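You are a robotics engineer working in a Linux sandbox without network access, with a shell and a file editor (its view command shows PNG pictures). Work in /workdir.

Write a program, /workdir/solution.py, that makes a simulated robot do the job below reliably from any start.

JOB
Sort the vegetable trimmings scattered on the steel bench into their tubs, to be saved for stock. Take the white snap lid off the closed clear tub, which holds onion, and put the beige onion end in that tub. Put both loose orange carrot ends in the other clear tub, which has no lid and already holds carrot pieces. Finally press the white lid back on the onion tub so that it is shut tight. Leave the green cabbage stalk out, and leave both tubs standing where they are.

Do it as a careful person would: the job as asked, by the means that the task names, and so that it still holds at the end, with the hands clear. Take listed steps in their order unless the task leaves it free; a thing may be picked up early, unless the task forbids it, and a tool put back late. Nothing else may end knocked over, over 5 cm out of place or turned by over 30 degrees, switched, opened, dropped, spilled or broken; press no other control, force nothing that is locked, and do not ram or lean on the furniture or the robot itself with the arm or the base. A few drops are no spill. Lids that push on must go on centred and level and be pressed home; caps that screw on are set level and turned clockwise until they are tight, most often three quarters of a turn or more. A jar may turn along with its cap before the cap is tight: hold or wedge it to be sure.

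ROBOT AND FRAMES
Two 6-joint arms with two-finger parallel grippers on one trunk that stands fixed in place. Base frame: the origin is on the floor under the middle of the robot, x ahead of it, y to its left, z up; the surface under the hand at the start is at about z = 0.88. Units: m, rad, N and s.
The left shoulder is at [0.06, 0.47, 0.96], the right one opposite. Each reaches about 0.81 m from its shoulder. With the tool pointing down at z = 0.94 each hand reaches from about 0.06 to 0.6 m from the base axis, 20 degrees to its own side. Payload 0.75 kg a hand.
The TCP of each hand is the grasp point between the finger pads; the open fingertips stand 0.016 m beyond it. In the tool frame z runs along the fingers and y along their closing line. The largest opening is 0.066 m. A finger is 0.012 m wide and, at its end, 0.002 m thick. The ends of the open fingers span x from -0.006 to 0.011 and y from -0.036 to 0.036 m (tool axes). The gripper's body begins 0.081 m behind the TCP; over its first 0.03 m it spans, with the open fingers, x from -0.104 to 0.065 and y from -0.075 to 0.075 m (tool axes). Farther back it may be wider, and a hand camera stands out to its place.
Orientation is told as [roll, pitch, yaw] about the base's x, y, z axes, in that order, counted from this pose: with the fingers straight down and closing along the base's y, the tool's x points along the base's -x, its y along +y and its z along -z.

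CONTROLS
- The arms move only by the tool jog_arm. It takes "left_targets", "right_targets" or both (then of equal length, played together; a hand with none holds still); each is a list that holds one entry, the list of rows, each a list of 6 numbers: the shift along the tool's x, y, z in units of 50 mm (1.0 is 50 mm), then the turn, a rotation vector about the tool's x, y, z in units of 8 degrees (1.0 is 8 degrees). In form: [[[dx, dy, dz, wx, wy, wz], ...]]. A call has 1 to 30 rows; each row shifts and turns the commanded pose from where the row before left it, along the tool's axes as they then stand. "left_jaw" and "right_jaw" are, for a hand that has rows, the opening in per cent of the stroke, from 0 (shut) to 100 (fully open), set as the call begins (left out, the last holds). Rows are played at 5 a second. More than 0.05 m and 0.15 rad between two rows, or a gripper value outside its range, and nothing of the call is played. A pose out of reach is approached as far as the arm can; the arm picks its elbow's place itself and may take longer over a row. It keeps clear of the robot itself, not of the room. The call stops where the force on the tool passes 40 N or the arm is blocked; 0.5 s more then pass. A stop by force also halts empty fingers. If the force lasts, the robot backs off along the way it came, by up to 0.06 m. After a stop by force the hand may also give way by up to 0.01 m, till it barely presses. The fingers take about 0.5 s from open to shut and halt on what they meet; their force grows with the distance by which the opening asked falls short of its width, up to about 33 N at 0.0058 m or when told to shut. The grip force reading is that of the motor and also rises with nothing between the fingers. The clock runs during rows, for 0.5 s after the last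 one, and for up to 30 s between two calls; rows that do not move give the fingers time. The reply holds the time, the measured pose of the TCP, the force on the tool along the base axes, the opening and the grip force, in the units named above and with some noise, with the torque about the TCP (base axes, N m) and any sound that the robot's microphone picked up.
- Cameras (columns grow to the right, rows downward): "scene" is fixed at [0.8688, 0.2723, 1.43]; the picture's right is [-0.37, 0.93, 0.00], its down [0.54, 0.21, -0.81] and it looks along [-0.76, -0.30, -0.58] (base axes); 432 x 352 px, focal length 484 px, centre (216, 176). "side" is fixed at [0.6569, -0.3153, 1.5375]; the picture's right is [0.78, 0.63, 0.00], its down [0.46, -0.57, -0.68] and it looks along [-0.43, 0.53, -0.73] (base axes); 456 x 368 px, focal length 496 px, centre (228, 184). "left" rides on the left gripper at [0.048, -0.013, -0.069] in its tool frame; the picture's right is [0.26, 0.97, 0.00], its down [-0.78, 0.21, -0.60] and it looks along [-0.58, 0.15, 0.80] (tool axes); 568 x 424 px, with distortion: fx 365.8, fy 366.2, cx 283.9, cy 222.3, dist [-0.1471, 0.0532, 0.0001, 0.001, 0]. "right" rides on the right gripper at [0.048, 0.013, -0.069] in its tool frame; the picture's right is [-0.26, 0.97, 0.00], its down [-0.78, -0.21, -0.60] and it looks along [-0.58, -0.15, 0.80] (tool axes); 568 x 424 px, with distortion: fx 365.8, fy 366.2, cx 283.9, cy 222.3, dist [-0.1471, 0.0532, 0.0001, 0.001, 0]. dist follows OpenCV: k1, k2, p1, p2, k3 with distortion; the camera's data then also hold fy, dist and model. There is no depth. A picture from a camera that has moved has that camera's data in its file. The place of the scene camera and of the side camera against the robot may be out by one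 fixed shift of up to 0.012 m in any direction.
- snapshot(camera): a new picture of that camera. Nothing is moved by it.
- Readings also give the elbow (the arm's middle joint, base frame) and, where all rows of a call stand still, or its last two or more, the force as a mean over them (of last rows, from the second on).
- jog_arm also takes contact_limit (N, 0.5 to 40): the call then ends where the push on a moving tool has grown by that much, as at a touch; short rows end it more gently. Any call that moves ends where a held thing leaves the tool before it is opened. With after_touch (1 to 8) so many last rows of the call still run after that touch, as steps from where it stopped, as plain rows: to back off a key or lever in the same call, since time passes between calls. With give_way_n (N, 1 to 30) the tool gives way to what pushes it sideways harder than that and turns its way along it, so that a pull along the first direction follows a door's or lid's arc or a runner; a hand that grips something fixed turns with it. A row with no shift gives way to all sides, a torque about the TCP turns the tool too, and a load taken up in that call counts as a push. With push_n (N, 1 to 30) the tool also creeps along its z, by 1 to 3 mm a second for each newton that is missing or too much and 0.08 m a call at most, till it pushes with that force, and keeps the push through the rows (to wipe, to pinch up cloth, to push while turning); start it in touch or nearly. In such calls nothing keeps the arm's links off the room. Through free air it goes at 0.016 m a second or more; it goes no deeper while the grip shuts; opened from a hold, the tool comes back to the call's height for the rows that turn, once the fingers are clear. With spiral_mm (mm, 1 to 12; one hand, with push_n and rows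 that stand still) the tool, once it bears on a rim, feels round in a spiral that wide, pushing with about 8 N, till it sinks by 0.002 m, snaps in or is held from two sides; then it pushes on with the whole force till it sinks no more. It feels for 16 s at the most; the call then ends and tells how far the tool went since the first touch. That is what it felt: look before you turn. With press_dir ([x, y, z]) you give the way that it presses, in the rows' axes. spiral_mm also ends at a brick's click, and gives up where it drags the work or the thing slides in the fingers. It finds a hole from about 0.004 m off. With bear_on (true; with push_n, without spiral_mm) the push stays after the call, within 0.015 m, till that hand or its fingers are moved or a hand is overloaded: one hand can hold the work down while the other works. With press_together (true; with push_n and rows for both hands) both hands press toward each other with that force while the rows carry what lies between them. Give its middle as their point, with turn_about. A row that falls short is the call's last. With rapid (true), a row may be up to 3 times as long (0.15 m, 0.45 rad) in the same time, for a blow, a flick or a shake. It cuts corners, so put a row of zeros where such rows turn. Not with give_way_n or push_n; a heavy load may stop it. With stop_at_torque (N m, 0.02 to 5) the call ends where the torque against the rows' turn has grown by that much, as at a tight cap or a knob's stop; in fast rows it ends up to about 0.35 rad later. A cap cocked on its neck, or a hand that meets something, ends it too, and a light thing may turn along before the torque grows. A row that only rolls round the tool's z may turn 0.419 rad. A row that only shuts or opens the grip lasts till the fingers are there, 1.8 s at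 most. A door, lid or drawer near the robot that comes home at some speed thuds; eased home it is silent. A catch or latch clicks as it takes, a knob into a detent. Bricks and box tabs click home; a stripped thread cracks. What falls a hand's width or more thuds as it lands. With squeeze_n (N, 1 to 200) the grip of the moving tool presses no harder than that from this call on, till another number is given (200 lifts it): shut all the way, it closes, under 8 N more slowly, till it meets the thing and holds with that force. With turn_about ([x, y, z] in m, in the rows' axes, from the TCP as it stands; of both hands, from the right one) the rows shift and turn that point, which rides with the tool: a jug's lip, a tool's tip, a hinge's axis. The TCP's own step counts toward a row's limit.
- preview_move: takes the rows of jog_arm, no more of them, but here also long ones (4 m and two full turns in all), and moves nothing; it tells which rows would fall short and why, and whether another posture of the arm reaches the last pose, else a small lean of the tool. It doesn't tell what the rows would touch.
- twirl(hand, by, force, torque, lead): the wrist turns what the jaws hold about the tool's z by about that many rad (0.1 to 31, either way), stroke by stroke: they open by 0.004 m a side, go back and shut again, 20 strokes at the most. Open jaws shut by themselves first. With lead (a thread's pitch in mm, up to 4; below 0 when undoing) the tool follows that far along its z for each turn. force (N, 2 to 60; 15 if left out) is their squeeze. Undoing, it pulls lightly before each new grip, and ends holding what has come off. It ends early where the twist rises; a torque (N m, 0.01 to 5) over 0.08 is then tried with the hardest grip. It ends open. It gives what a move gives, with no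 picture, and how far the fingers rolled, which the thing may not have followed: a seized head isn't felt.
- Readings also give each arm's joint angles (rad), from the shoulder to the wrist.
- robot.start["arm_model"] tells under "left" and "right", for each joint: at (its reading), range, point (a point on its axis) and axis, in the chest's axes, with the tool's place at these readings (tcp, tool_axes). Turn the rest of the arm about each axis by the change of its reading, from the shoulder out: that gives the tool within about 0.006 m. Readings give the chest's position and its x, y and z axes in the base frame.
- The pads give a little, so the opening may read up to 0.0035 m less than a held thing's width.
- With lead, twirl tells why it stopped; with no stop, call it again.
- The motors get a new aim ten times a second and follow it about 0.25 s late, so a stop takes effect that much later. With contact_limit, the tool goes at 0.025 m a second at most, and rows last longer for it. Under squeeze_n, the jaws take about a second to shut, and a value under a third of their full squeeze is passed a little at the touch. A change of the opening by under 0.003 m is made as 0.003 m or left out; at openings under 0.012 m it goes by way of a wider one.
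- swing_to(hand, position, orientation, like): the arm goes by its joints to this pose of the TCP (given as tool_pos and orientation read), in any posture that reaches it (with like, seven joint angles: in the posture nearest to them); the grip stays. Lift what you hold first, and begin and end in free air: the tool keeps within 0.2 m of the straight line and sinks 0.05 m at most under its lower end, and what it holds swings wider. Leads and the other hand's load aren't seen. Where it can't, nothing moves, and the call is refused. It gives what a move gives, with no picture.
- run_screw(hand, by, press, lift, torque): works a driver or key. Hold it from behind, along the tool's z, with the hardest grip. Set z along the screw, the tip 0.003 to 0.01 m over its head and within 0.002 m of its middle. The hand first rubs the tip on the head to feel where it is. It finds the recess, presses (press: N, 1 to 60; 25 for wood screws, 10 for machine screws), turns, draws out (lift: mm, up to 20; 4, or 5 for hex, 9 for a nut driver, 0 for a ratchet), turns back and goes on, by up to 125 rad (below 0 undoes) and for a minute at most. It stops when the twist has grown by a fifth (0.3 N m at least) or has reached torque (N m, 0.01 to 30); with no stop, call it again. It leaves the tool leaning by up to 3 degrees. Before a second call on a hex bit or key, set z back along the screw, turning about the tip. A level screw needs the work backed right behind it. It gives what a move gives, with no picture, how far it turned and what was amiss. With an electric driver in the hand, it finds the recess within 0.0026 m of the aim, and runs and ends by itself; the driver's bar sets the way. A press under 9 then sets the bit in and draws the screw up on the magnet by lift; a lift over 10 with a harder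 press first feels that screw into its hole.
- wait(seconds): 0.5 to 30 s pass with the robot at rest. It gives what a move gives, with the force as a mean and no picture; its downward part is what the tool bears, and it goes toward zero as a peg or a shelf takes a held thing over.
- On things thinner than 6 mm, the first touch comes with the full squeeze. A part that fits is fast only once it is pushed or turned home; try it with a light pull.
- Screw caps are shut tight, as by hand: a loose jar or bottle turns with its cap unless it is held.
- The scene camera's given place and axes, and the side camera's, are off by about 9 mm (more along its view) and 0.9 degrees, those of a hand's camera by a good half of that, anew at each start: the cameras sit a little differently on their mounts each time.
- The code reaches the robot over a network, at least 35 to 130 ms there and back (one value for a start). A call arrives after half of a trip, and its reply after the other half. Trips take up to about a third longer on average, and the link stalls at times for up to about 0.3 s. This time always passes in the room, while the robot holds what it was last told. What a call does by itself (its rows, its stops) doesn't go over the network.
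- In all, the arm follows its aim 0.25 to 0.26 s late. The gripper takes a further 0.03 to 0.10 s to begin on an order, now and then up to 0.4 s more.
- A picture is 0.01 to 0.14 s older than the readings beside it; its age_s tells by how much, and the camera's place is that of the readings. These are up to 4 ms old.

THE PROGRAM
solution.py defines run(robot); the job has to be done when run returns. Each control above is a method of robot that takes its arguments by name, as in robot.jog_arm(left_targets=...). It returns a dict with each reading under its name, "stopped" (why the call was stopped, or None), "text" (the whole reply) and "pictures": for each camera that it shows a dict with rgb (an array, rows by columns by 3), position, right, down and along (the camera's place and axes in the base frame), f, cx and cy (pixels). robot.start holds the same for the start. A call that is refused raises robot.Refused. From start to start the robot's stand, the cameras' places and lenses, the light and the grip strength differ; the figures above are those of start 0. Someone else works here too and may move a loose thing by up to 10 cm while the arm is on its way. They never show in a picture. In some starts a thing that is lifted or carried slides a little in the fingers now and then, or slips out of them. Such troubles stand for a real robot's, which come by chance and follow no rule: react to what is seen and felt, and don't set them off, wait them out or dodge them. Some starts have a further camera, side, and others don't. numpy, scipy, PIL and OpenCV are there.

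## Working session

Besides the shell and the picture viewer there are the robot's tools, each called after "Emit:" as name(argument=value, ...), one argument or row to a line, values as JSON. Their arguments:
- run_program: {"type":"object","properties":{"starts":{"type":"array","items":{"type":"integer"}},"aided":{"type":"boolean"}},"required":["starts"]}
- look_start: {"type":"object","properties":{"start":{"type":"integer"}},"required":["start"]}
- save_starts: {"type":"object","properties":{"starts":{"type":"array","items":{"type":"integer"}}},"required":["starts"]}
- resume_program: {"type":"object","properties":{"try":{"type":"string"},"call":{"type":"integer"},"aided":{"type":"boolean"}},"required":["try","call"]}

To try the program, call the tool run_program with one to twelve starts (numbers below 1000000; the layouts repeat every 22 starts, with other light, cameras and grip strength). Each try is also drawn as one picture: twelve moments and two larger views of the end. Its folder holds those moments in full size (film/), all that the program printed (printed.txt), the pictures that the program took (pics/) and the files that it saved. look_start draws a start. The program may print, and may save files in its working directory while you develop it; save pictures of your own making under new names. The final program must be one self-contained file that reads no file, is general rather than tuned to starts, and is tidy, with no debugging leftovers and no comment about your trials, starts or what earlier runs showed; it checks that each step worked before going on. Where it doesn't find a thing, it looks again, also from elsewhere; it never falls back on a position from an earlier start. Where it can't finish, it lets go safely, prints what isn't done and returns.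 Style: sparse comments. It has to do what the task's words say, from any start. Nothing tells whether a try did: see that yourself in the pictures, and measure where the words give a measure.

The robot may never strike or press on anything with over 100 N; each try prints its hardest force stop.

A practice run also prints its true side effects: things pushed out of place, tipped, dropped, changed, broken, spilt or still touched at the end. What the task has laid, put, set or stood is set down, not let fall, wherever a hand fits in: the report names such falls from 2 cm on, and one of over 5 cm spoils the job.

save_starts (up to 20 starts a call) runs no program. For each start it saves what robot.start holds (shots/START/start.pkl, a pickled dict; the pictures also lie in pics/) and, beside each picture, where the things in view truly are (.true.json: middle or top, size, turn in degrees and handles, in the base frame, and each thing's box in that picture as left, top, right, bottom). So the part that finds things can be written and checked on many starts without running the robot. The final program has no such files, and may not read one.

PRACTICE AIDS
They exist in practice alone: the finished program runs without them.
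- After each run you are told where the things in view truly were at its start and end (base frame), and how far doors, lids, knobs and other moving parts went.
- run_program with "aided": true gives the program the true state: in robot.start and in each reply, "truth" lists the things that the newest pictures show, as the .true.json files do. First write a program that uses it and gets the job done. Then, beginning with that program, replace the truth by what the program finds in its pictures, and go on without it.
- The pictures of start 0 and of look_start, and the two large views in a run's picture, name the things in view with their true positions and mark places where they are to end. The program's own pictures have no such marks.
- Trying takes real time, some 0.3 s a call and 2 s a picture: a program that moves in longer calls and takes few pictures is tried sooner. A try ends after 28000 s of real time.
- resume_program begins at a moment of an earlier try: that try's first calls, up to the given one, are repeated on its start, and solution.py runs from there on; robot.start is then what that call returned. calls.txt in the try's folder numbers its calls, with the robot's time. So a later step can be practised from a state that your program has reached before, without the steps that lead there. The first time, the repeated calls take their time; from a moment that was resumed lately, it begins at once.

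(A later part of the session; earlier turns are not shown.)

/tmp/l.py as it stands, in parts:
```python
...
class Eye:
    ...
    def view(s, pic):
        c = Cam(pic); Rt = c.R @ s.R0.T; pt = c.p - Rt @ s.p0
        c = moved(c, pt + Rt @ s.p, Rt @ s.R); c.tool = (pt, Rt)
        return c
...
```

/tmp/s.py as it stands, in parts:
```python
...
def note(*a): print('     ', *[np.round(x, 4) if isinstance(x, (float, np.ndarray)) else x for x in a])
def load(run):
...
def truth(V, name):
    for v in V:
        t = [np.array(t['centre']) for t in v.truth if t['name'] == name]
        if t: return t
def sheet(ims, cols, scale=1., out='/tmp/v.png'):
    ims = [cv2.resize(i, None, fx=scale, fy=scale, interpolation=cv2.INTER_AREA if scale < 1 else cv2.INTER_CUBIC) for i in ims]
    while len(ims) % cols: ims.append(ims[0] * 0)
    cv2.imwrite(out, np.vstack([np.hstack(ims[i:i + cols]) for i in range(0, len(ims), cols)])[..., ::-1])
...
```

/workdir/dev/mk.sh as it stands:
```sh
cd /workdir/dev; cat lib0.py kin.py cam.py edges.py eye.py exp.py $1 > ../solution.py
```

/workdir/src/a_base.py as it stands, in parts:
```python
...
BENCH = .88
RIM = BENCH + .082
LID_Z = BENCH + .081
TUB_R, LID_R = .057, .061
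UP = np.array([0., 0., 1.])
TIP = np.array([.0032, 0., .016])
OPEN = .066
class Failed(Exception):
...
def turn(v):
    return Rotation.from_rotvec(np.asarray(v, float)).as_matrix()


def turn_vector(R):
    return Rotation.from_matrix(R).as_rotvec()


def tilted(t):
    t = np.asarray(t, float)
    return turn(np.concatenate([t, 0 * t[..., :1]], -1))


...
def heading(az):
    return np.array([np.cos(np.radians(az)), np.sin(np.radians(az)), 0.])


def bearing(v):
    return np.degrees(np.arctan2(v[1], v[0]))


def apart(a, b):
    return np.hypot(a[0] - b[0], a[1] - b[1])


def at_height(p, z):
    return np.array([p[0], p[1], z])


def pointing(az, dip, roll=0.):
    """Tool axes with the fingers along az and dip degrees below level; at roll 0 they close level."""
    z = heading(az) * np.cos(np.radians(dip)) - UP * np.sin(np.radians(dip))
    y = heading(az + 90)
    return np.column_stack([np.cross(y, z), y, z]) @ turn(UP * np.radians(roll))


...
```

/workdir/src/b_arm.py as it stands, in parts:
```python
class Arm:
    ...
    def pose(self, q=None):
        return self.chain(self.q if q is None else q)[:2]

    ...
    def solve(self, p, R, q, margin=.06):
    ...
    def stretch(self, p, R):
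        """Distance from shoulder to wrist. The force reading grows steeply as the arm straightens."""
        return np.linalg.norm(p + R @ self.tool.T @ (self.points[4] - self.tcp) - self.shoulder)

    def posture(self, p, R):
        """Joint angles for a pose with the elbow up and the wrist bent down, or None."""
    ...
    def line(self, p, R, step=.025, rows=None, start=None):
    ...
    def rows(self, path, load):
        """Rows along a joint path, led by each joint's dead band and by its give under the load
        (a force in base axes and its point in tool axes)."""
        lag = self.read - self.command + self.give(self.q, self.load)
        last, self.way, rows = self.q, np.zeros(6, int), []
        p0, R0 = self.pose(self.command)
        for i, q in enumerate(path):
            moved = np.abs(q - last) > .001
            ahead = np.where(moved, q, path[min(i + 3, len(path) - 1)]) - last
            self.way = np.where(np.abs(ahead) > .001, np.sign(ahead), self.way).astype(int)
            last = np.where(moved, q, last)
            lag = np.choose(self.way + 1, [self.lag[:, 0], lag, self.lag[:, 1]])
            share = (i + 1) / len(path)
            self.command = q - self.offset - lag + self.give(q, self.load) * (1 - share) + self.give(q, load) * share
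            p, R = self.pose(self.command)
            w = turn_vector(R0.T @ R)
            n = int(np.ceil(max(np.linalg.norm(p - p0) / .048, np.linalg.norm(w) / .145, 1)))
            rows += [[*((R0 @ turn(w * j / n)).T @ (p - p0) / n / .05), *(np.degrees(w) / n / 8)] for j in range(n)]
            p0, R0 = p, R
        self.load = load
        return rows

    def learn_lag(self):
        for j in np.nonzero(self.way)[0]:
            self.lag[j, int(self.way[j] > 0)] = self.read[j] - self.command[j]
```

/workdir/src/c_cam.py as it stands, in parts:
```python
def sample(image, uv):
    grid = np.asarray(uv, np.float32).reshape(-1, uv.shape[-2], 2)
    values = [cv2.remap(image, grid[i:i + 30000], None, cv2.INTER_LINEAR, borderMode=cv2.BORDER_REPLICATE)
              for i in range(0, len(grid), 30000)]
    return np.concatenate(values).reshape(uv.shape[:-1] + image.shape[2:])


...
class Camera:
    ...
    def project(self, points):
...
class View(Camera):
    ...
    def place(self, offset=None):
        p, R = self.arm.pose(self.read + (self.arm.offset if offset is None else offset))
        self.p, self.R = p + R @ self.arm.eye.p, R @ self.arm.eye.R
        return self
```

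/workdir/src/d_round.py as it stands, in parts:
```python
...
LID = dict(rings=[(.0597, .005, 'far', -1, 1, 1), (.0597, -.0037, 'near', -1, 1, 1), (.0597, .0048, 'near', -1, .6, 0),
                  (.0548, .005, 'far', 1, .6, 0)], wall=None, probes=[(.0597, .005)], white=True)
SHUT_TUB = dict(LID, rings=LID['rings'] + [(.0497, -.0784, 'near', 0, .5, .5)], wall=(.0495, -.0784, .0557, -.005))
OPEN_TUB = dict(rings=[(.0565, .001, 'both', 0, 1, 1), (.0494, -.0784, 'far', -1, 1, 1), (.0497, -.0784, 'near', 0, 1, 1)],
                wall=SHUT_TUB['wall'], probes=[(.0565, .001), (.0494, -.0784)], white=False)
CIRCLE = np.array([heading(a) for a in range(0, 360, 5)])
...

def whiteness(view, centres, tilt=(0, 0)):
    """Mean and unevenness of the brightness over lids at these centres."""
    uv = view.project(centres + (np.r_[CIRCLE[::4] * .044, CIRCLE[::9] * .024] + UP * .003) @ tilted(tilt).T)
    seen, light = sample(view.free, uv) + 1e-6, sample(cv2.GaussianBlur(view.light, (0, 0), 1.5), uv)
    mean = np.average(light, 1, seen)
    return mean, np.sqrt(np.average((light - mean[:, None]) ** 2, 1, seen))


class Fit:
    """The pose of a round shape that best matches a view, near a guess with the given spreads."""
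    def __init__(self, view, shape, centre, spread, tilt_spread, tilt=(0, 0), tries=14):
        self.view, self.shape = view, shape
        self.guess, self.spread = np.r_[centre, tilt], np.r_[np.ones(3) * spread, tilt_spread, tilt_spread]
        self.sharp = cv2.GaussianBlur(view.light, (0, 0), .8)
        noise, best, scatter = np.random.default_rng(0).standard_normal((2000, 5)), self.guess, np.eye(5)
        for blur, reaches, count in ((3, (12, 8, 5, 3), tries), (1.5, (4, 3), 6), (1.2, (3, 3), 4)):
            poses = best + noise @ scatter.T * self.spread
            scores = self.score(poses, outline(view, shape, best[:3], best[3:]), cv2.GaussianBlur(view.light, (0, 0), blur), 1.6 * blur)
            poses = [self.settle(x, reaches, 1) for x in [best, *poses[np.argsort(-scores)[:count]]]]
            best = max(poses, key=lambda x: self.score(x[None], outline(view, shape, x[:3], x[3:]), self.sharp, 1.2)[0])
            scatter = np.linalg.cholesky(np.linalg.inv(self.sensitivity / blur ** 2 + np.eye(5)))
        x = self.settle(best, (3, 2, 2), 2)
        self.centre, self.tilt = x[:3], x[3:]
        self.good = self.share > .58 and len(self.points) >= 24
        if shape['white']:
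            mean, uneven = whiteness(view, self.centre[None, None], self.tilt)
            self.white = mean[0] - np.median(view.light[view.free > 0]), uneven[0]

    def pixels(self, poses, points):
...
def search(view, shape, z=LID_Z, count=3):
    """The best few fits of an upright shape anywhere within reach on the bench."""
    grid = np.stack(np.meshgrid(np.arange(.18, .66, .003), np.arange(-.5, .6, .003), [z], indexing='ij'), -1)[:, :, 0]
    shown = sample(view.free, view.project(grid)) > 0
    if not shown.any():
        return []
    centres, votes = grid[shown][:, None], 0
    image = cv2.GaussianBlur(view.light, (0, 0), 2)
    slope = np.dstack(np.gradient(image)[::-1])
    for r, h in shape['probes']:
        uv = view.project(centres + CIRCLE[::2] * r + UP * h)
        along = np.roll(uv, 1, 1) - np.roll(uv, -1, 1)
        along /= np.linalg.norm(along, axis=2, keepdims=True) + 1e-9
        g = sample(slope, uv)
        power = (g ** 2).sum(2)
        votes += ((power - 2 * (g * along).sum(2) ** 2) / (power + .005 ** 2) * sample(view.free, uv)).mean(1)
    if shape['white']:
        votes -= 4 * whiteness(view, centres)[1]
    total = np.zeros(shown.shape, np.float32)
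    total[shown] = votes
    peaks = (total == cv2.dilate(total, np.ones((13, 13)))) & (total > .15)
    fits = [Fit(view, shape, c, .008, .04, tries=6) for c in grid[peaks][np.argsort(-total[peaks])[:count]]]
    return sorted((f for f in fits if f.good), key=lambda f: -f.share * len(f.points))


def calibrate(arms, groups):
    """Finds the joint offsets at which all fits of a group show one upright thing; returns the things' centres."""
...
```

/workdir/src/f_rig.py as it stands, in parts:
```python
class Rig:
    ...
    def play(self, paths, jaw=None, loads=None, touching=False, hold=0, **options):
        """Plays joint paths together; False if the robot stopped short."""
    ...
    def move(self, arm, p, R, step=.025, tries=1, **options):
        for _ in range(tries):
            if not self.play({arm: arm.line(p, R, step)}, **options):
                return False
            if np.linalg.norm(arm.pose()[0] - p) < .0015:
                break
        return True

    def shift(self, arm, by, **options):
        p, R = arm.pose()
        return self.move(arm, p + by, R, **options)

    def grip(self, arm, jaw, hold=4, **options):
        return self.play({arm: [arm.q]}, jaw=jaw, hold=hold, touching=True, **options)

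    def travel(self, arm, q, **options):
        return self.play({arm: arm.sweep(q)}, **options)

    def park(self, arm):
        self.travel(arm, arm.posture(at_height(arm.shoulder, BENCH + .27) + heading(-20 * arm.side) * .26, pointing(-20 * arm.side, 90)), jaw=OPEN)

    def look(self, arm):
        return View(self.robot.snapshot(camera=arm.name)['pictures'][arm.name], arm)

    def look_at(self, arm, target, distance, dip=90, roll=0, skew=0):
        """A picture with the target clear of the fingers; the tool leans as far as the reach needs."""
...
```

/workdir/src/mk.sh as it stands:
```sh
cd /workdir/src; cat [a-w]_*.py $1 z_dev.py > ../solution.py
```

```bash
cd /workdir && cat > /tmp/u4.py <<'EOF'
exec(open('/tmp/s.py').read())
OFF=pickle.load(open('/tmp/off022.pkl','rb'))
ims=[]
for s in range(8):
    arms,V=load(f'022_start{s}'); c=truth(V,'food tub lid')[0]
    for n in arms: arms[n].offset=OFF[s][n]
    for v in V: v.place()
    f=Fit(V[5],SHUT_TUB,c,.01,.01); d=f.centre-c; d[2]=0
    out=f'{s} '
    def col(v,p):
        L=np.log(cv2.GaussianBlur(v.rgb.astype(np.float32),(0,0),2)+8); u=v.project(p[None]); 
        if sample(v.free,u)[0]<1: return None
        x=sample(L,u)[0]; return np.array([x[0]-x[1],x[1]-x[2]])
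    w=col(V[5],c+d)
    out+=f'lid {w.round(2)} '
    for nm,p in (('onion',[-.101,.079,-.066]),('car',[-.098,.173,-.066]),('car',[.005,.13,-.066]),('cab',[-.079,.38,-.066])):
        X=np.array([x-w for x in (col(v,c+d+p) for v in V[:12] if v.arm.name=='left') if x is not None])
        out+=f'{nm} {X.min(0).round(2)}-{X.max(0).round(2)} '
    print(out)
    if s in (0,2,5,7):
        for i in (0,3,10):
            L=np.log(cv2.GaussianBlur(V[i].rgb.astype(np.float32),(0,0),1)+8); a=L[...,0]-L[...,1]-w[0]; b=L[...,1]-L[...,2]-w[1]
            ims.append(np.clip(np.dstack([128+a*500,128+b*400,0*a+128]),0,255).astype(np.uint8)[:300])
sheet(ims,3,1)
EOF
python3 /tmp/u4.py
```

```text
0 lid [-0.  0.] onion [0.06 0.19]-[0.06 0.21] car [0.42 0.47]-[0.48 0.54] car [0.45 0.55]-[0.5  0.58] cab [-0.14  0.24]-[-0.13  0.25] 
1 lid [-0.01 -0.02] onion [0.08 0.19]-[0.09 0.23] car [0.46 0.49]-[0.5  0.53] car [0.46 0.51]-[0.53 0.59] cab [-0.1   0.23]-[-0.09  0.25] 
2 lid [-0.02 -0.01] onion [0.08 0.2 ]-[0.1  0.22] car [0.47 0.53]-[0.53 0.59] car [0.49 0.59]-[0.56 0.68] cab [-0.1   0.26]-[-0.09  0.27] 
3 lid [ 0.02 -0.  ] onion [0.09 0.18]-[0.11 0.23] car [0.46 0.45]-[0.53 0.55] car [0.53 0.55]-[0.55 0.59] cab [-0.08  0.22]-[-0.07  0.25] 
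4 lid [-0.02 -0.01] onion [0.08 0.2 ]-[0.1  0.24] car [0.49 0.48]-[0.5  0.53] car [0.49 0.53]-[0.53 0.58] cab [-0.11  0.25]-[-0.11  0.25] 
5 lid [-0. -0.] onion [0.07 0.21]-[0.08 0.22] car [0.49 0.47]-[0.49 0.47] car [0.5  0.51]-[0.53 0.58] cab [-0.12  0.24]-[-0.12  0.25] 
6 lid [-0.02 -0.02] onion [0.1  0.21]-[0.12 0.23] car [0.48 0.42]-[0.51 0.5 ] car [0.53 0.6 ]-[0.56 0.65] cab [-0.06  0.24]-[-0.06  0.24] 
7 lid [0.02 0.01] onion [0.07 0.17]-[0.08 0.19] car [0.43 0.43]-[0.47 0.5 ] car [0.49 0.51]-[0.56 0.6 ] cab [-0.1   0.15]-[-0.07  0.19] 
```

View /tmp/v.png

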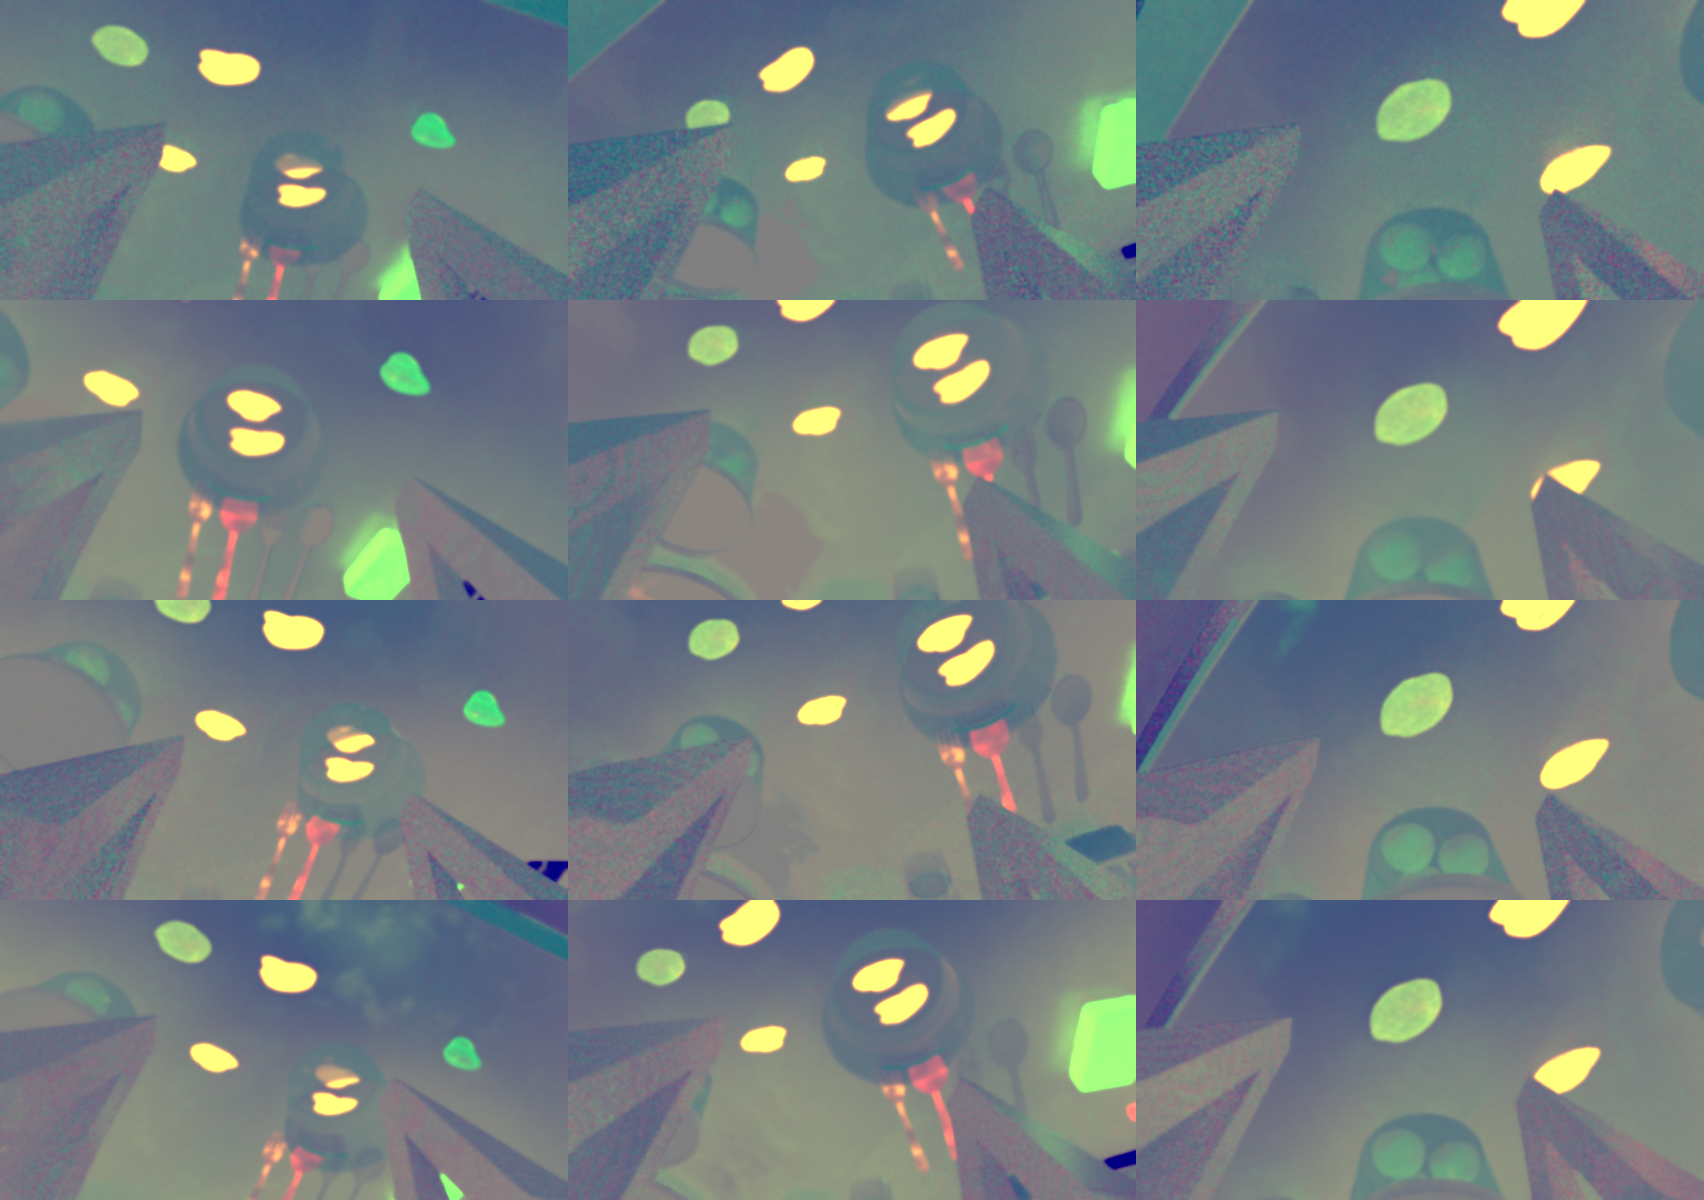

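```bash
cd /workdir/src && cat > e_pieces.py <<'EOF'
def log_colour(view):
    return np.log(cv2.GaussianBlur(view.rgb.astype(np.float32), (0, 0), 1) + 8)


def white_of(fit):
    uv = fit.view.project(fit.centre + CIRCLE * .035 + UP * .003)
    return np.median(sample(log_colour(fit.view), uv)[sample(fit.view.free, uv) > 0], 0)


class Piece:
    def __init__(self, kind, points, whole):
        self.kind, self.whole, self.centre = kind, whole, points.mean(0)
        self.points = points[::9] - self.centre
        self.across = bearing(np.linalg.eigh(np.cov(points[:, :2].T))[1][:, 0])

    def width(self, az):
        return np.ptp(self.points @ heading(az))


def find_pieces(view, white, tubs):
    """Trimmings in a view, by colour and size on a map of the bench with 1 mm cells."""
    grid = np.stack(np.meshgrid(np.arange(.14, .68, .001), np.arange(-.35, .65, .001), [BENCH + .01], indexing='ij'), -1)[:, :, 0]
    uv = view.project(grid)
    r, g, b = np.moveaxis(sample(log_colour(view), uv) - white, -1, 0)
    red, yellow, seen = r - g, g - b, sample(view.free, uv) > .99
    plain = seen.copy()
    for tub, h in itertools.product(tubs, np.linspace(BENCH + .01, RIM, 8)):
        crossing = grid + (view.p - grid) * (h - grid[0, 0, 2]) / (view.p[2] - grid[0, 0, 2])
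        plain &= np.linalg.norm(crossing[..., :2] - tub[:2], axis=-1) > TUB_R - .004
    colours = dict(carrot=(red > .25) & (yellow > .27), onion=(red > 0) & (red < .22) & (yellow > .125) & (yellow < .4),
                   cabbage=(red <= 0) & (yellow > .125) & (yellow < .4))
    disc, pieces = cv2.getStructuringElement(cv2.MORPH_ELLIPSE, (9, 9)), []
    for kind, mask in colours.items():
        mask = cv2.morphologyEx((mask & seen).astype(np.uint8), cv2.MORPH_OPEN, disc)
        count, labels = cv2.connectedComponents(cv2.morphologyEx(mask, cv2.MORPH_CLOSE, disc))
        for label in range(1, count):
            blob = (labels == label).astype(np.uint8)
            around = cv2.dilate(blob, disc) > 0
            points, whole = grid[blob > 0], plain[around].all()
            if not (450 if whole else 200) < len(points) < 3600:
                continue
            if kind == 'onion' and np.median(yellow[blob > 0]) < np.percentile(yellow[cv2.dilate(blob, disc, iterations=2) > around], 30) + .07:
                continue
            pieces.append(Piece(kind, points, whole))
    return pieces


def hand_points(width):
    fingers = [[x, s * (width / 2 + .002 + .45 * min(back, .065)), .016 - back] for s in (-1, 1) for back in np.arange(0, .09, .01)
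               for x in (-.002 - .35 * min(back, .065), .003, .008 + .25 * min(back, .065))]
    rail = itertools.product((-.03, 0, .03), np.linspace(-.075, .075, 7), (-.081, -.111))
    mount = itertools.product(np.linspace(-.104, .065, 9), (-.04, 0, .04), (-.081, -.111))
    camera = itertools.product((.035, .065), (-.035, 0, .035), (-.062,))
    return np.array([*fingers, *rail, *mount, *camera])


def clearance(points, solids=(), hollows=()):
    """Least gap from points to upright cylinders (centre, radius, top) and to the walls of open tubs."""
    gaps = [1.]
    for centre, radius, top in solids:
        out, over = np.linalg.norm(points[:, :2] - centre[:2], axis=1) - radius, points[:, 2] - top
        gaps.append(np.where((out > 0) & (over > 0), np.hypot(out, over), np.maximum(out, over)).min())
    for centre in hollows:
        out = np.linalg.norm(points[:, :2] - centre[:2], axis=1) - TUB_R + .085 * np.maximum(RIM - points[:, 2], 0)
        gaps.append(np.hypot(out, np.maximum(points[:, 2] - RIM, 0)).min())
    return min(gaps)


def cheapest(arm, options):
    """The first reachable of (cost, p, R, ...) by cost, counting the stretch of the arm."""
    costs = [cost + (max(0, arm.stretch(p, R) - .525) / .02) ** 2 for cost, p, R, *_ in options]
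    for i in np.argsort(costs)[:150]:
        _, p, R, *rest = options[i]
        q = arm.posture(p, R)
        if q is not None and arm.solve(p - R[:, 2] * .08, R, q)[1] < 1e-4 and abs(q[5]) < 2.7:
            return p, R, *rest
    raise Failed('no hand pose reaches there')


def plan_grasp(arm, piece, solids):
    options = []
    for twist, flip, lean, cant in itertools.product((0, -15, 15, -30, 30, -50, 50), (0, 180), range(-40, 41, 10), (0, -8, 8, -18, 18)):
        opening = min(OPEN, piece.width(piece.across + twist) + .028)
        R = pointing(piece.across + twist + flip - 90, 90 - lean) @ turn([np.radians(cant), 0, 0])
        points = hand_points(opening) @ R.T
        p = at_height(piece.centre, BENCH + .003 - points[:, 2].min())
        p[:2] -= (R[:2, 2] * (p[2] - piece.centre[2]) / -R[2, 2] + R[:2, 0] * TIP[0])
        gap = min(clearance(p + points - R[:, 2] * back, solids) for back in (0, .03, .06))
        cost = (twist / 20) ** 2 + (lean / 25) ** 2 + (cant / 7) ** 2 + (max(0, .012 - gap) / .004) ** 2
        options.append((cost + .3 * np.linalg.norm(turn_vector(R.T @ arm.pose()[1])), p, R, opening))
    return cheapest(arm, options)


def plan_release(arm, tub, z, solids):
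    options, hand = [], hand_points(arm.width + .01)
    for lean, roll, skew, nearer in itertools.product(range(0, 41, 5), range(-180, 180, 30), (-20, 0, 20), (0, .006, .012)):
        az = bearing(tub - arm.shoulder) + skew
        R = pointing(az, 90 - lean, roll)
        p = at_height(tub, z) - R[:, 0] * TIP[0] + heading(az) * nearer * lean / 20
        points = p + hand @ R.T
        gap = min(clearance(points - R[:, 2] * back, solids, [tub]) for back in (0, .02, .04))
        cost = (lean / 30) ** 2 + (nearer / .015) ** 2 + (max(0, .012 - gap) / .004) ** 2
        options.append((cost + .4 * np.linalg.norm(turn_vector(R.T @ arm.pose()[1])), p, R))
    return cheapest(arm, options)


EOF
cat > /tmp/u5.py <<'EOF'
exec(open('/tmp/s.py').read())
import time
OFF=pickle.load(open('/tmp/off022.pkl','rb'))
for s in (0,2,7):
    arms,V=load(f'022_start{s}'); c=truth(V,'food tub lid')[0]
    for n in arms: arms[n].offset=OFF[s][n]
    for v in V: v.place()
    f=Fit(V[5],SHUT_TUB,c,.01,.01); w=white_of(f); o=at_height(f.centre,0); tubs=[f.centre,f.centre+[0,.26,0]]
    t=time.time(); P={}
    for i in (0,2,3,4,5,8,10,11):
        ps=find_pieces(V[i],w,tubs)
        print(s,i,' '.join(f"{p.kind[:3]}{'*' if p.whole else ''}({(p.centre-o)[0]*1000:.0f},{(p.centre-o)[1]*1000:.0f})" + (f"a{p.across%180:.0f}w{p.width(p.across)*1000:.0f}n{len(p.points)*9}" if p.whole else '') for p in ps))
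        for p in ps:
            if p.whole: P[(p.kind,round((p.centre-o)[0]*10))]=p
    print(time.time()-t)
    a=arms['left']; solids=[(t,TUB_R,RIM) for t in tubs]
    def rep(p,R,w,hol=()): return f'p={p.round(3)} z={R[:,2].round(2)} y={R[:,1].round(2)} st={a.stretch(p,R):.3f} gap={clearance(p+hand_points(w)@R.T,[] if hol else solids,hol):.3f} q={a.posture(p,R).round(1)}'
    for k,p in P.items():
        if k[0]=='cabbage': continue
        t=time.time(); pp,R,op=plan_grasp(a,p,solids); print(k,rep(pp,R,op),round(op,3),round(time.time()-t,1))
    a.width=.032
    for tub in tubs: t=time.time(); pp,R=plan_release(a,tub,.925,[]); print('rel',rep(pp,R,.042,[tub]),round(time.time()-t,1))
EOF
python3 /tmp/u5.py
```

```text
0 0 car*(-94,173)a4w26n1116 car(6,136) car(26,264) oni*(-98,80)a173w30n1116 oni(128,408) cab*(-74,375)a160w30n1152
0 2 car*(-92,172)a3w26n1179 car(28,263) cab*(-71,377)a167w30n1143
0 3 car*(-94,173)a4w26n1143 car(-6,253) car*(5,126)a176w25n900 car(25,264) oni(-104,88) oni*(108,415)a80w25n1611
0 4 car*(2,127)a175w26n954 oni(-99,79)
0 5 
0 8 car(-9,253) car(26,265) oni*(116,412)a81w24n1719
0 10 car(-92,161) car(1,131) oni*(-99,81)a172w31n1152
0 11 car*(4,127)a174w25n945 car(28,256) oni(-94,72)
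2.2519917488098145
('carrot', -1) p=[0.353 0.145 0.899] z=[ 0. -0. -1.] y=[1.   0.07 0.  ] st=0.459 gap=0.011 q=[ 0.8  0.4  1.6 -0.   1.2 -0.7] 0.054 0.2
('onion', -1) p=[0.347 0.054 0.9  ] z=[-0.02 -0.17 -0.98] y=[ 0.99 -0.14  0.  ] st=0.499 gap=0.013 q=[ 0.9  0.5  1.4  0.1  1.1 -0.8] 0.059 0.2
('carrot', 0) p=[0.448 0.099 0.903] z=[ 0.14 -0.01 -0.99] y=[ 0.98 -0.11  0.14] st=0.534 gap=0.014 q=[ 0.8  0.6  1.2 -0.1  1.2 -0.9] 0.053 0.2
('onion', 1) p=[0.566 0.387 0.899] z=[ 0. -0. -1.] y=[0.16 0.99 0.  ] st=0.531 gap=0.059 q=[ 0.2  0.6  1.2 -0.   1.3  0. ] 0.052 0.2
rel p=[ 0.449 -0.023  0.925] z=[ 0.35 -0.45 -0.82] y=[-0.5   0.65 -0.57] st=0.529 gap=0.002 q=[0.9 0.6 1.2 0.  0.7 1.6] 0.2
rel p=[0.45  0.234 0.925] z=[ 0. -0. -1.] y=[ 0.36  0.93 -0.  ] st=0.485 gap=0.006 q=[0.5 0.4 1.5 0.  1.3 0.2] 0.2
2 0 car(-13,249) car(3,121) car(21,261) oni(107,406) cab*(-78,369)a161w27n999
2 2 car(-93,170) car(-9,250) car(26,262) cab(-74,374)
2 3 car(-91,159) car(-14,250) car*(3,122)a175w25n927 car(20,261) oni*(-99,75)a174w29n1098 oni(111,401)
2 4 car(-2,123)
2 5 
2 8 car(-12,253) car(22,265) oni(90,417)
2 10 car(-101,163) car(-7,142) oni*(-104,80)a176w30n1125
2 11 car*(1,129)a173w26n909 car(17,263)
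2.1269655227661133
('carrot', 0) p=[0.403 0.148 0.899] z=[-0. -0. -1.] y=[ 0.99 -0.12  0.  ] st=0.490 gap=0.014 q=[ 0.8  0.5  1.5 -0.   1.2 -0.9] 0.054 0.2
('onion', -1) p=[0.299 0.106 0.899] z=[ 0.  0. -1.] y=[-1.    0.08  0.  ] st=0.457 gap=0.014 q=[1.  0.4 1.6 0.  1.2 2.5] 0.058 0.2
rel p=[0.405 0.021 0.926] z=[ 0.29 -0.18 -0.94] y=[0.54 0.84 0.  ] st=0.526 gap=0.003 q=[ 1.   0.6  1.2 -0.2  1.   0.5] 0.2
rel p=[0.406 0.282 0.925] z=[ 0. -0. -1.] y=[ 0.32  0.95 -0.  ] st=0.427 gap=0.006 q=[0.5 0.2 1.8 0.  1.2 0.2] 0.2
7 0 car*(-97,174)a4w26n1053 car*(3,127)a172w26n918 car(23,267) oni*(-99,80)a174w29n1080 cab*(-77,377)a162w29n1107
7 2 car(-97,176) car(-18,255) car(17,278) cab(-78,379)
7 3 car(-97,175) car(-13,255) car*(2,129)a173w24n918 car(21,267) oni*(-100,82)a171w28n1044 oni*(117,418)a81w22n1449
7 4 car*(4,128)a173w25n936 oni(-94,70)
7 5 
7 8 car(-91,166) car(-14,255) car(21,266) oni(115,416)
7 10 car(-93,161) car(3,132) oni*(-99,79)a173w30n1125
7 11 car*(3,127)a172w25n945 car(23,265) oni(-94,72)
2.1600341796875
('carrot', -1) p=[0.3   0.153 0.899] z=[ 0. -0. -1.] y=[1.   0.07 0.  ] st=0.421 gap=0.013 q=[ 0.9  0.2  1.8 -0.   1.1 -0.6] 0.054 0.2
('carrot', 0) p=[0.398 0.107 0.899] z=[-0. -0. -1.] y=[ 0.99 -0.14  0.  ] st=0.515 gap=0.013 q=[ 0.8  0.6  1.3 -0.   1.3 -0.9] 0.053 0.2
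('onion', -1) p=[0.297 0.06  0.9  ] z=[-0.02 -0.17 -0.98] y=[ 0.99 -0.13  0.  ] st=0.467 gap=0.012 q=[ 1.   0.4  1.6  0.1  1.  -0.8] 0.058 0.2
('onion', 1) p=[0.517 0.4   0.899] z=[ 0. -0. -1.] y=[0.16 0.99 0.  ] st=0.482 gap=0.064 q=[ 0.2  0.4  1.5 -0.   1.2 -0. ] 0.05 0.2
rel p=[ 0.399 -0.016  0.925] z=[ 0.14 -0.56 -0.82] y=[-0.21  0.79 -0.57] st=0.504 gap=0.002 q=[0.9 0.5 1.4 0.4 0.7 0.9] 0.2
rel p=[0.399 0.242 0.925] z=[ 0. -0. -1.] y=[0.24 0.97 0.  ] st=0.441 gap=0.006 q=[0.6 0.2 1.7 0.  1.2 0.3] 0.2
```

```bash
cd /workdir/src && python3 - <<'EOF'
s=open('e_pieces.py').read()
s=s.replace('''    disc, pieces = cv2.getStructuringElement(cv2.MORPH_ELLIPSE, (9, 9)), []
''','''    disc, pieces = cv2.getStructuringElement(cv2.MORPH_ELLIPSE, (9, 9)), []
    bright_yellow = cv2.erode(((red < .22) & (yellow > .42) & seen).astype(np.uint8), disc)
    mirrored_yellow = cv2.dilate(bright_yellow, disc, iterations=4) > 0
''')
s=s.replace('''            if kind == 'onion' and np.median(yellow[blob > 0]) < np.percentile(yellow[cv2.dilate(blob, disc, iterations=2) > around], 30) + .07:
                continue
''','''            ring = (cv2.dilate(blob, disc, iterations=2) > around) & seen
            if not ring.any() or np.median(yellow[blob > 0]) < np.percentile(yellow[ring], 40) + .08:
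                continue
            if kind != 'carrot' and mirrored_yellow[blob > 0].any():
                continue
''')
s=s.replace("hand_points(arm.width + .01)","hand_points(arm.width + .008)")
open('e_pieces.py','w').write(s)

s=open('d_round.py').read()
s=s.replace('''        if shape['white']:
            mean, uneven = whiteness(view, self.centre[None, None], self.tilt)
            self.white = mean[0] - np.median(view.light[view.free > 0]), uneven[0]
''','')
s=s.replace('''def whiteness(view, centres, tilt=(0, 0)):
    """Mean and unevenness of the brightness over lids at these centres."""
    uv = view.project(centres + (np.r_[CIRCLE[::4] * .044, CIRCLE[::9] * .024] + UP * .003) @ tilted(tilt).T)
''','''def unevenness(view, centres):
    """Spread of the brightness over level lids at these centres."""
    uv = view.project(centres + np.r_[CIRCLE[::4] * .044, CIRCLE[::9] * .024] + UP * .003)
''')
s=s.replace("    return mean, np.sqrt(np.average((light - mean[:, None]) ** 2, 1, seen))","    return np.sqrt(np.average((light - mean[:, None]) ** 2, 1, seen))")
s=s.replace("whiteness(view, centres)[1]","unevenness(view, centres)")
s=s.replace("    return sorted((f for f in fits if f.good), key=lambda f: -f.share * len(f.points))","""    fits = [f for f in fits if f.good and not (shape['white'] and unevenness(view, f.centre[None, None])[0] > .06)]
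    return sorted(fits, key=lambda f: -f.share * len(f.points))""")
open('d_round.py','w').write(s)

s=open('b_arm.py').read()
s=s.replace('''        self.load = load
        return rows

    def learn_lag(self):
        for j in np.nonzero(self.way)[0]:
            self.lag[j, int(self.way[j] > 0)] = self.read[j] - self.command[j]
''','''        self.load, self.far = load, np.abs(path[-1] - self.q).max() > .15
        return rows

    def learn_lag(self):
        for j in np.nonzero(self.way)[0]:
            edge = int(self.way[j] > 0)
            self.lag[j, slice(None) if self.far else edge] += self.read[j] - self.command[j] - self.lag[j, edge]

    def lower_tip(self):
        """The lower fingertip, in tool axes, of a hand that lies on its side."""
        return TIP + [0, self.side * self.width / 2, 0]
''')
open('b_arm.py','w').write(s)
EOF
cat > g_job.py <<'EOF'
SURVEY = [(.40, 0.), (.40, .20), (.40, .38), (.30, .10), (.30, .28), (.52, .12), (.30, -.08), (.28, .45), (.52, .32)]
ANGLES = [dict(dip=85), dict(dip=65, roll=-70, skew=15), dict(dip=65, roll=80, skew=-10)]


class Job(Rig):
    def __init__(self, robot):
        super().__init__(robot)
        self.onion_tub = self.carrot_tub = self.white = None
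        self.sightings = []
        self.inward = {self.left: -80, self.right: 100}

    def survey(self):
        for x, y in SURVEY:
            view = self.look_at(self.left, np.array([x, y, BENCH]), .35)
            if view:
                yield view

    def find_shut_tub(self):
        """Finds the lidded tub and, from several views of it, the arms' joint offsets."""
        for view in self.survey():
            for found in search(view, SHUT_TUB)[:2]:
                fits = self.circle(self.left, found.centre)
                if len(fits) < 2:
                    continue
                self.white = white_of(fits[0])
                self.sightings.append(fits)
                self.recalibrate()
                self.park(self.left)
                fits += self.circle(self.right, self.onion_tub)
                self.recalibrate()
                return
        raise Failed('the tub with the white lid was not found')

    def circle(self, arm, centre):
        views = (self.look_at(arm, centre - UP * .02, .24, **angle) for angle in ANGLES)
        fits = [Fit(view, SHUT_TUB, centre, .015, .06) for view in views if view]
        note('circle', [(f.centre.round(3), round(f.share, 2), len(f.points)) for f in fits])
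        return [f for f in fits if f.good]

    def recalibrate(self):
        self.onion_tub = calibrate(self.arms, self.sightings)[-1]
        note('cal', self.onion_tub, np.degrees(self.left.offset).round(1), np.degrees(self.right.offset).round(1))

    def see_open_tub(self, centre, **angle):
        view = self.look_at(self.left, centre - UP * .04, .25, **angle)
        fit = view and Fit(view, OPEN_TUB, centre, [.01, .01, .003], .012)
        if fit: note('open tub', fit.centre, fit.share, len(fit.points))
        return fit.centre if fit and fit.good and len(fit.points) > 60 else None

    def find_open_tub(self, last, other):
        """Looks where the tub was last, then all over the bench; `other` is the tub that is not meant."""
        for angle in ANGLES if last is not None else ():
            centre = self.see_open_tub(last, **angle)
            if centre is not None:
                return centre
        for view in self.survey():
            for found in search(view, OPEN_TUB):
                centre = self.see_open_tub(at_height(found.centre, LID_Z)) if apart(found.centre, other) > .1 else None
                if centre is not None:
                    return centre
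        raise Failed('an open tub was not found')

    def rim_pose(self, arm, centre, r, dz, dip):
        """The hand on its side, its lower fingertip r from the lid's axis and dz above its middle."""
        R = pointing(self.inward[arm], dip, -90 * arm.side)
        return centre - heading(self.inward[arm]) * r + UP * dz - R @ arm.lower_tip(), R

    def both_to_rim(self, centres, r, dz, dip, rows=4, push=None, **options):
        paths = {arm: arm.line(*self.rim_pose(arm, centres[arm], r, dz, dip), rows=rows) for arm in self.arms}
        loads = None if push is None else {arm: np.r_[heading(self.inward[arm]) * push, arm.lower_tip()] for arm in self.arms}
        done = self.play(paths, loads=loads, **options)
        note('rim', r, dz, dip, push, [((arm.pose()[0] + arm.pose()[1] @ arm.lower_tip() - centres[arm]) * 1000 @ np.array([-heading(self.inward[arm]), heading(self.inward[arm] + 90), UP]).T).round(1) for arm in self.arms])
        return done

    def reach_rim(self, arm):
        """Brings a fingertip below the lid's skirt; returns the lid's middle as this hand sees it."""
        q = arm.posture(*self.rim_pose(arm, self.onion_tub, .12, .08, 25))
        if q is None:
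            raise Failed('the lidded tub is out of reach')
        self.travel(arm, q, jaw=OPEN)
        for r, dz, dip in ((.105, .05, 20), (.085, .02, 15)):
            self.move(arm, *self.rim_pose(arm, self.onion_tub, r, dz, dip))
            fit = Fit(self.look(arm), SHUT_TUB, self.onion_tub, .006, .03)
            note('side', fit.centre, np.degrees(fit.tilt), fit.share, len(fit.points))
            if not fit.good or apart(fit.centre, self.onion_tub) > .015:
                return None
            self.sightings[-1].append(fit)
            self.recalibrate()
        self.move(arm, *self.rim_pose(arm, self.onion_tub, .071, -.010, 14), step=.01, tries=2)
        fit = Fit(self.look(arm), SHUT_TUB, self.onion_tub, .003, .012)
        note('near', fit.centre, np.degrees(fit.tilt), fit.share, len(fit.points))
        return fit.centre if fit.good else None

    def tip_radius(self, centres):
        tips = {arm: arm.pose()[0] + arm.pose()[1] @ arm.lower_tip() for arm in self.arms}
        return np.mean([(centres[arm] - tips[arm]) @ heading(self.inward[arm]) for arm in self.arms])

    def pry(self, centres):
        """Both lower fingertips press on the wall under the skirt and lever it up."""
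        for r, dz in ((.062, -.010), (.056, -.010), (.056, .001), (.056, .001)):
            self.both_to_rim(centres, r, dz, 14, touching=r < .06)
        self.sounds = ''
        for push, dip in ((8, 14), (14, 14), (17, 16), (19, 19), (21, 22), (24, 24), (27, 26), (30, 28), (32, 31)):
            if not self.both_to_rim(centres, self.tip_radius(centres), .001, dip, 3, push) or 'pop' in self.sounds:
                break
        note('POP', 'pop' in self.sounds, push, dip)
        for share, dz in ((.5, -.005), (0, -.007)):
            self.both_to_rim(centres, self.tip_radius(centres), dz, 14, 4, push * share)
        return 'pop' in self.sounds

    def take_lid(self):
        left, right = self.arms
        centres = {arm: self.reach_rim(arm) for arm in (right, left)}
        if any(c is None for c in centres.values()):
            raise Failed('lost the lid')
        if not self.pry(centres):
            raise Failed('the lid did not come off')
        self.both_to_rim(centres, .056, .022, 14, 8, touching=True)
        self.both_to_rim(centres, .051, .040, 9, 6, touching=True)
        self.look(right)
        self.play({arm: [arm.q] for arm in self.arms}, jaw=.023, hold=3, touching=True)
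        self.grip(right, 0, squeeze_n=200)
        self.shift(left, -heading(self.inward[left]) * .025 - UP * .003, step=.008)
        self.shift(left, -heading(self.inward[left]) * .02 + UP * .09, jaw=OPEN)
        self.look(left)
        self.lid_in_hand = np.array([.003, 0, .067])
        self.shift(right, -heading(self.inward[right]) * .19 + UP * .01, step=.015)

    def holds_lid(self):
        return .004 < self.right.width < .014

    def tubs(self):
        return [self.onion_tub, self.carrot_tub]

    def pieces(self, view):
        pieces = find_pieces(view, self.white, self.tubs())
        note('pieces', [(p.kind, p.whole, p.centre.round(3), round(p.across % 180)) for p in pieces])
        return [p for p in pieces if min(apart(p.centre, tub) for tub in self.tubs()) > TUB_R]

    def find_piece(self, kind):
        for view in self.survey():
            for piece in self.pieces(view):
                if piece.kind == kind:
                    return piece
        return None

    def pick(self, piece):
        left = self.left
        solids = [(tub, TUB_R, RIM) for tub in self.tubs()]
        for _ in range(4):
            p, R, opening = plan_grasp(left, piece, solids)
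            self.travel(left, left.posture(p - R[:, 2] * .10, R), jaw=OPEN)
            seen = [other for other in self.pieces(self.look(left)) if other.kind == piece.kind]
            if not seen:
                return False
            last, piece = piece, min(seen, key=lambda other: apart(other.centre, piece.centre))
            if apart(last.centre, piece.centre) < .012 and abs(np.sin(np.radians(last.across - piece.across))) < .25:
                break
        p, R, opening = plan_grasp(left, piece, solids)
        self.move(left, p - R[:, 2] * .06, R, jaw=opening)
        self.move(left, p - R[:, 2] * .02, R, step=.015)
        self.move(left, p, R, step=.008, touching=True)
        note('grasp miss', (left.pose()[0] - p) * 1000)
        self.grip(left, 0, hold=5, squeeze_n=14)
        self.shift(left, -R[:, 2] * .11, step=.015)
        return left.width > .008

    def put(self, tub):
        left = self.left
        p, R = plan_release(left, tub, BENCH + .05, [(other, TUB_R, RIM) for other in self.tubs() if other is not tub])
        self.travel(left, left.posture(p - R[:, 2] * .10, R))
        self.move(left, p - R[:, 2] * .06, R, step=.015)
        self.move(left, p - R[:, 2] * .025, R, step=.012)
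        self.move(left, p, R, step=.005, touching=True, contact_limit=8)
        note('put miss', (left.pose()[0] - p) * 1000)
        held = left.width > .008
        self.grip(left, left.width + .010)
        self.move(left, p - R[:, 2] * .11, R, step=.015)
        return held

    def sort(self):
        for kind, count in (('onion', 1), ('carrot', 2)):
            for _ in range(count + 5):
                piece = self.find_piece(kind)
                if piece is None:
                    break
                if self.pick(piece):
                    count -= self.put(self.onion_tub if kind == 'onion' else self.carrot_tub)
                if count == 0:
                    break

    def lid_pose(self, centre, dip):
        R = pointing(self.inward[self.right], dip, 90)
        return centre - R @ self.lid_in_hand, R

    def lay_lid(self):
        left, right = self.arms
        inward = heading(self.inward[right])
        tub = self.onion_tub = self.find_open_tub(self.onion_tub, self.carrot_tub)
        view = self.look_at(left, tub + UP * .0, .28, dip=85)
        fit = Fit(view, OPEN_TUB, tub, [.005, .005, .002], .01)
        note('tub', fit.centre, fit.share)
        if fit.good:
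            tub = fit.centre
        self.move(right, *self.lid_pose(tub + inward * .005 + UP * .035, 10), step=.015)
        p, R = right.pose()
        fit = Fit(self.look(left), LID, p + R @ self.lid_in_hand, .008, .04, tilt=turn_vector(R @ pointing(self.inward[right], 0, 90).T)[:2])
        note('held lid', fit.centre, np.degrees(fit.tilt), fit.share, len(fit.points), (fit.centre - p) @ R)
        if fit.good:
            self.lid_in_hand = (fit.centre - p) @ R
        self.move(right, *self.lid_pose(tub + inward * .006 + UP * .022, 10), step=.005)
        self.move(right, *self.lid_pose(tub + inward * .006 + UP * .010, 10), step=.004, touching=True)
        self.look(left)
        self.move(right, *self.lid_pose(tub - inward * .001 + UP * .010, 10), step=.003, touching=True)
        self.look(left)
        self.grip(right, .0145)
        self.shift(right, -inward * .03, step=.003)
        self.shift(right, -inward * .03 + UP * .06)
        fit = Fit(self.look(left), SHUT_TUB, tub, .008, .03)
        note('laid', fit.centre, np.degrees(fit.tilt), fit.share, len(fit.points))
        self.onion_tub = fit.centre

    def press_lid(self):
        right = self.right
        self.park(self.left)
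        R = pointing(bearing(self.onion_tub - right.shoulder), 52)
        self.shift(right, UP * .05, jaw=0)
        self.travel(right, right.posture(self.onion_tub + UP * .09 - R @ TIP, R), jaw=0)
        self.look(right)
        p = self.onion_tub + UP * .006 - R @ TIP
        self.move(right, p + UP * .02, R)
        self.move(right, p, R, step=.005, touching=True)
        self.sounds = ''
        for push in range(6, 37, 3):
            path = right.line(at_height(p, right.pose()[0][2] - .0005), R, rows=2)
            if not self.play({right: path}, loads={right: np.r_[-UP * push, TIP]}) or 'snap' in self.sounds:
                break
        note('SNAP', self.sounds, push)
        self.shift(right, UP * .03, step=.01)
        self.shift(right, UP * .08)
        self.look(right)
        self.park(right)

    def do(self):
        self.park(self.right)
        self.find_shut_tub()
        self.park(self.right)
        self.carrot_tub = self.find_open_tub(None, self.onion_tub)
        self.park(self.left)
        self.take_lid()
        self.sort()
        self.lay_lid()
        self.press_lid()


def run(robot):
    try:
        Job(robot).do()
    except Failed as why:
        print('Not done:', why)
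EOF
sh mk.sh
```

```text
(no output)
```

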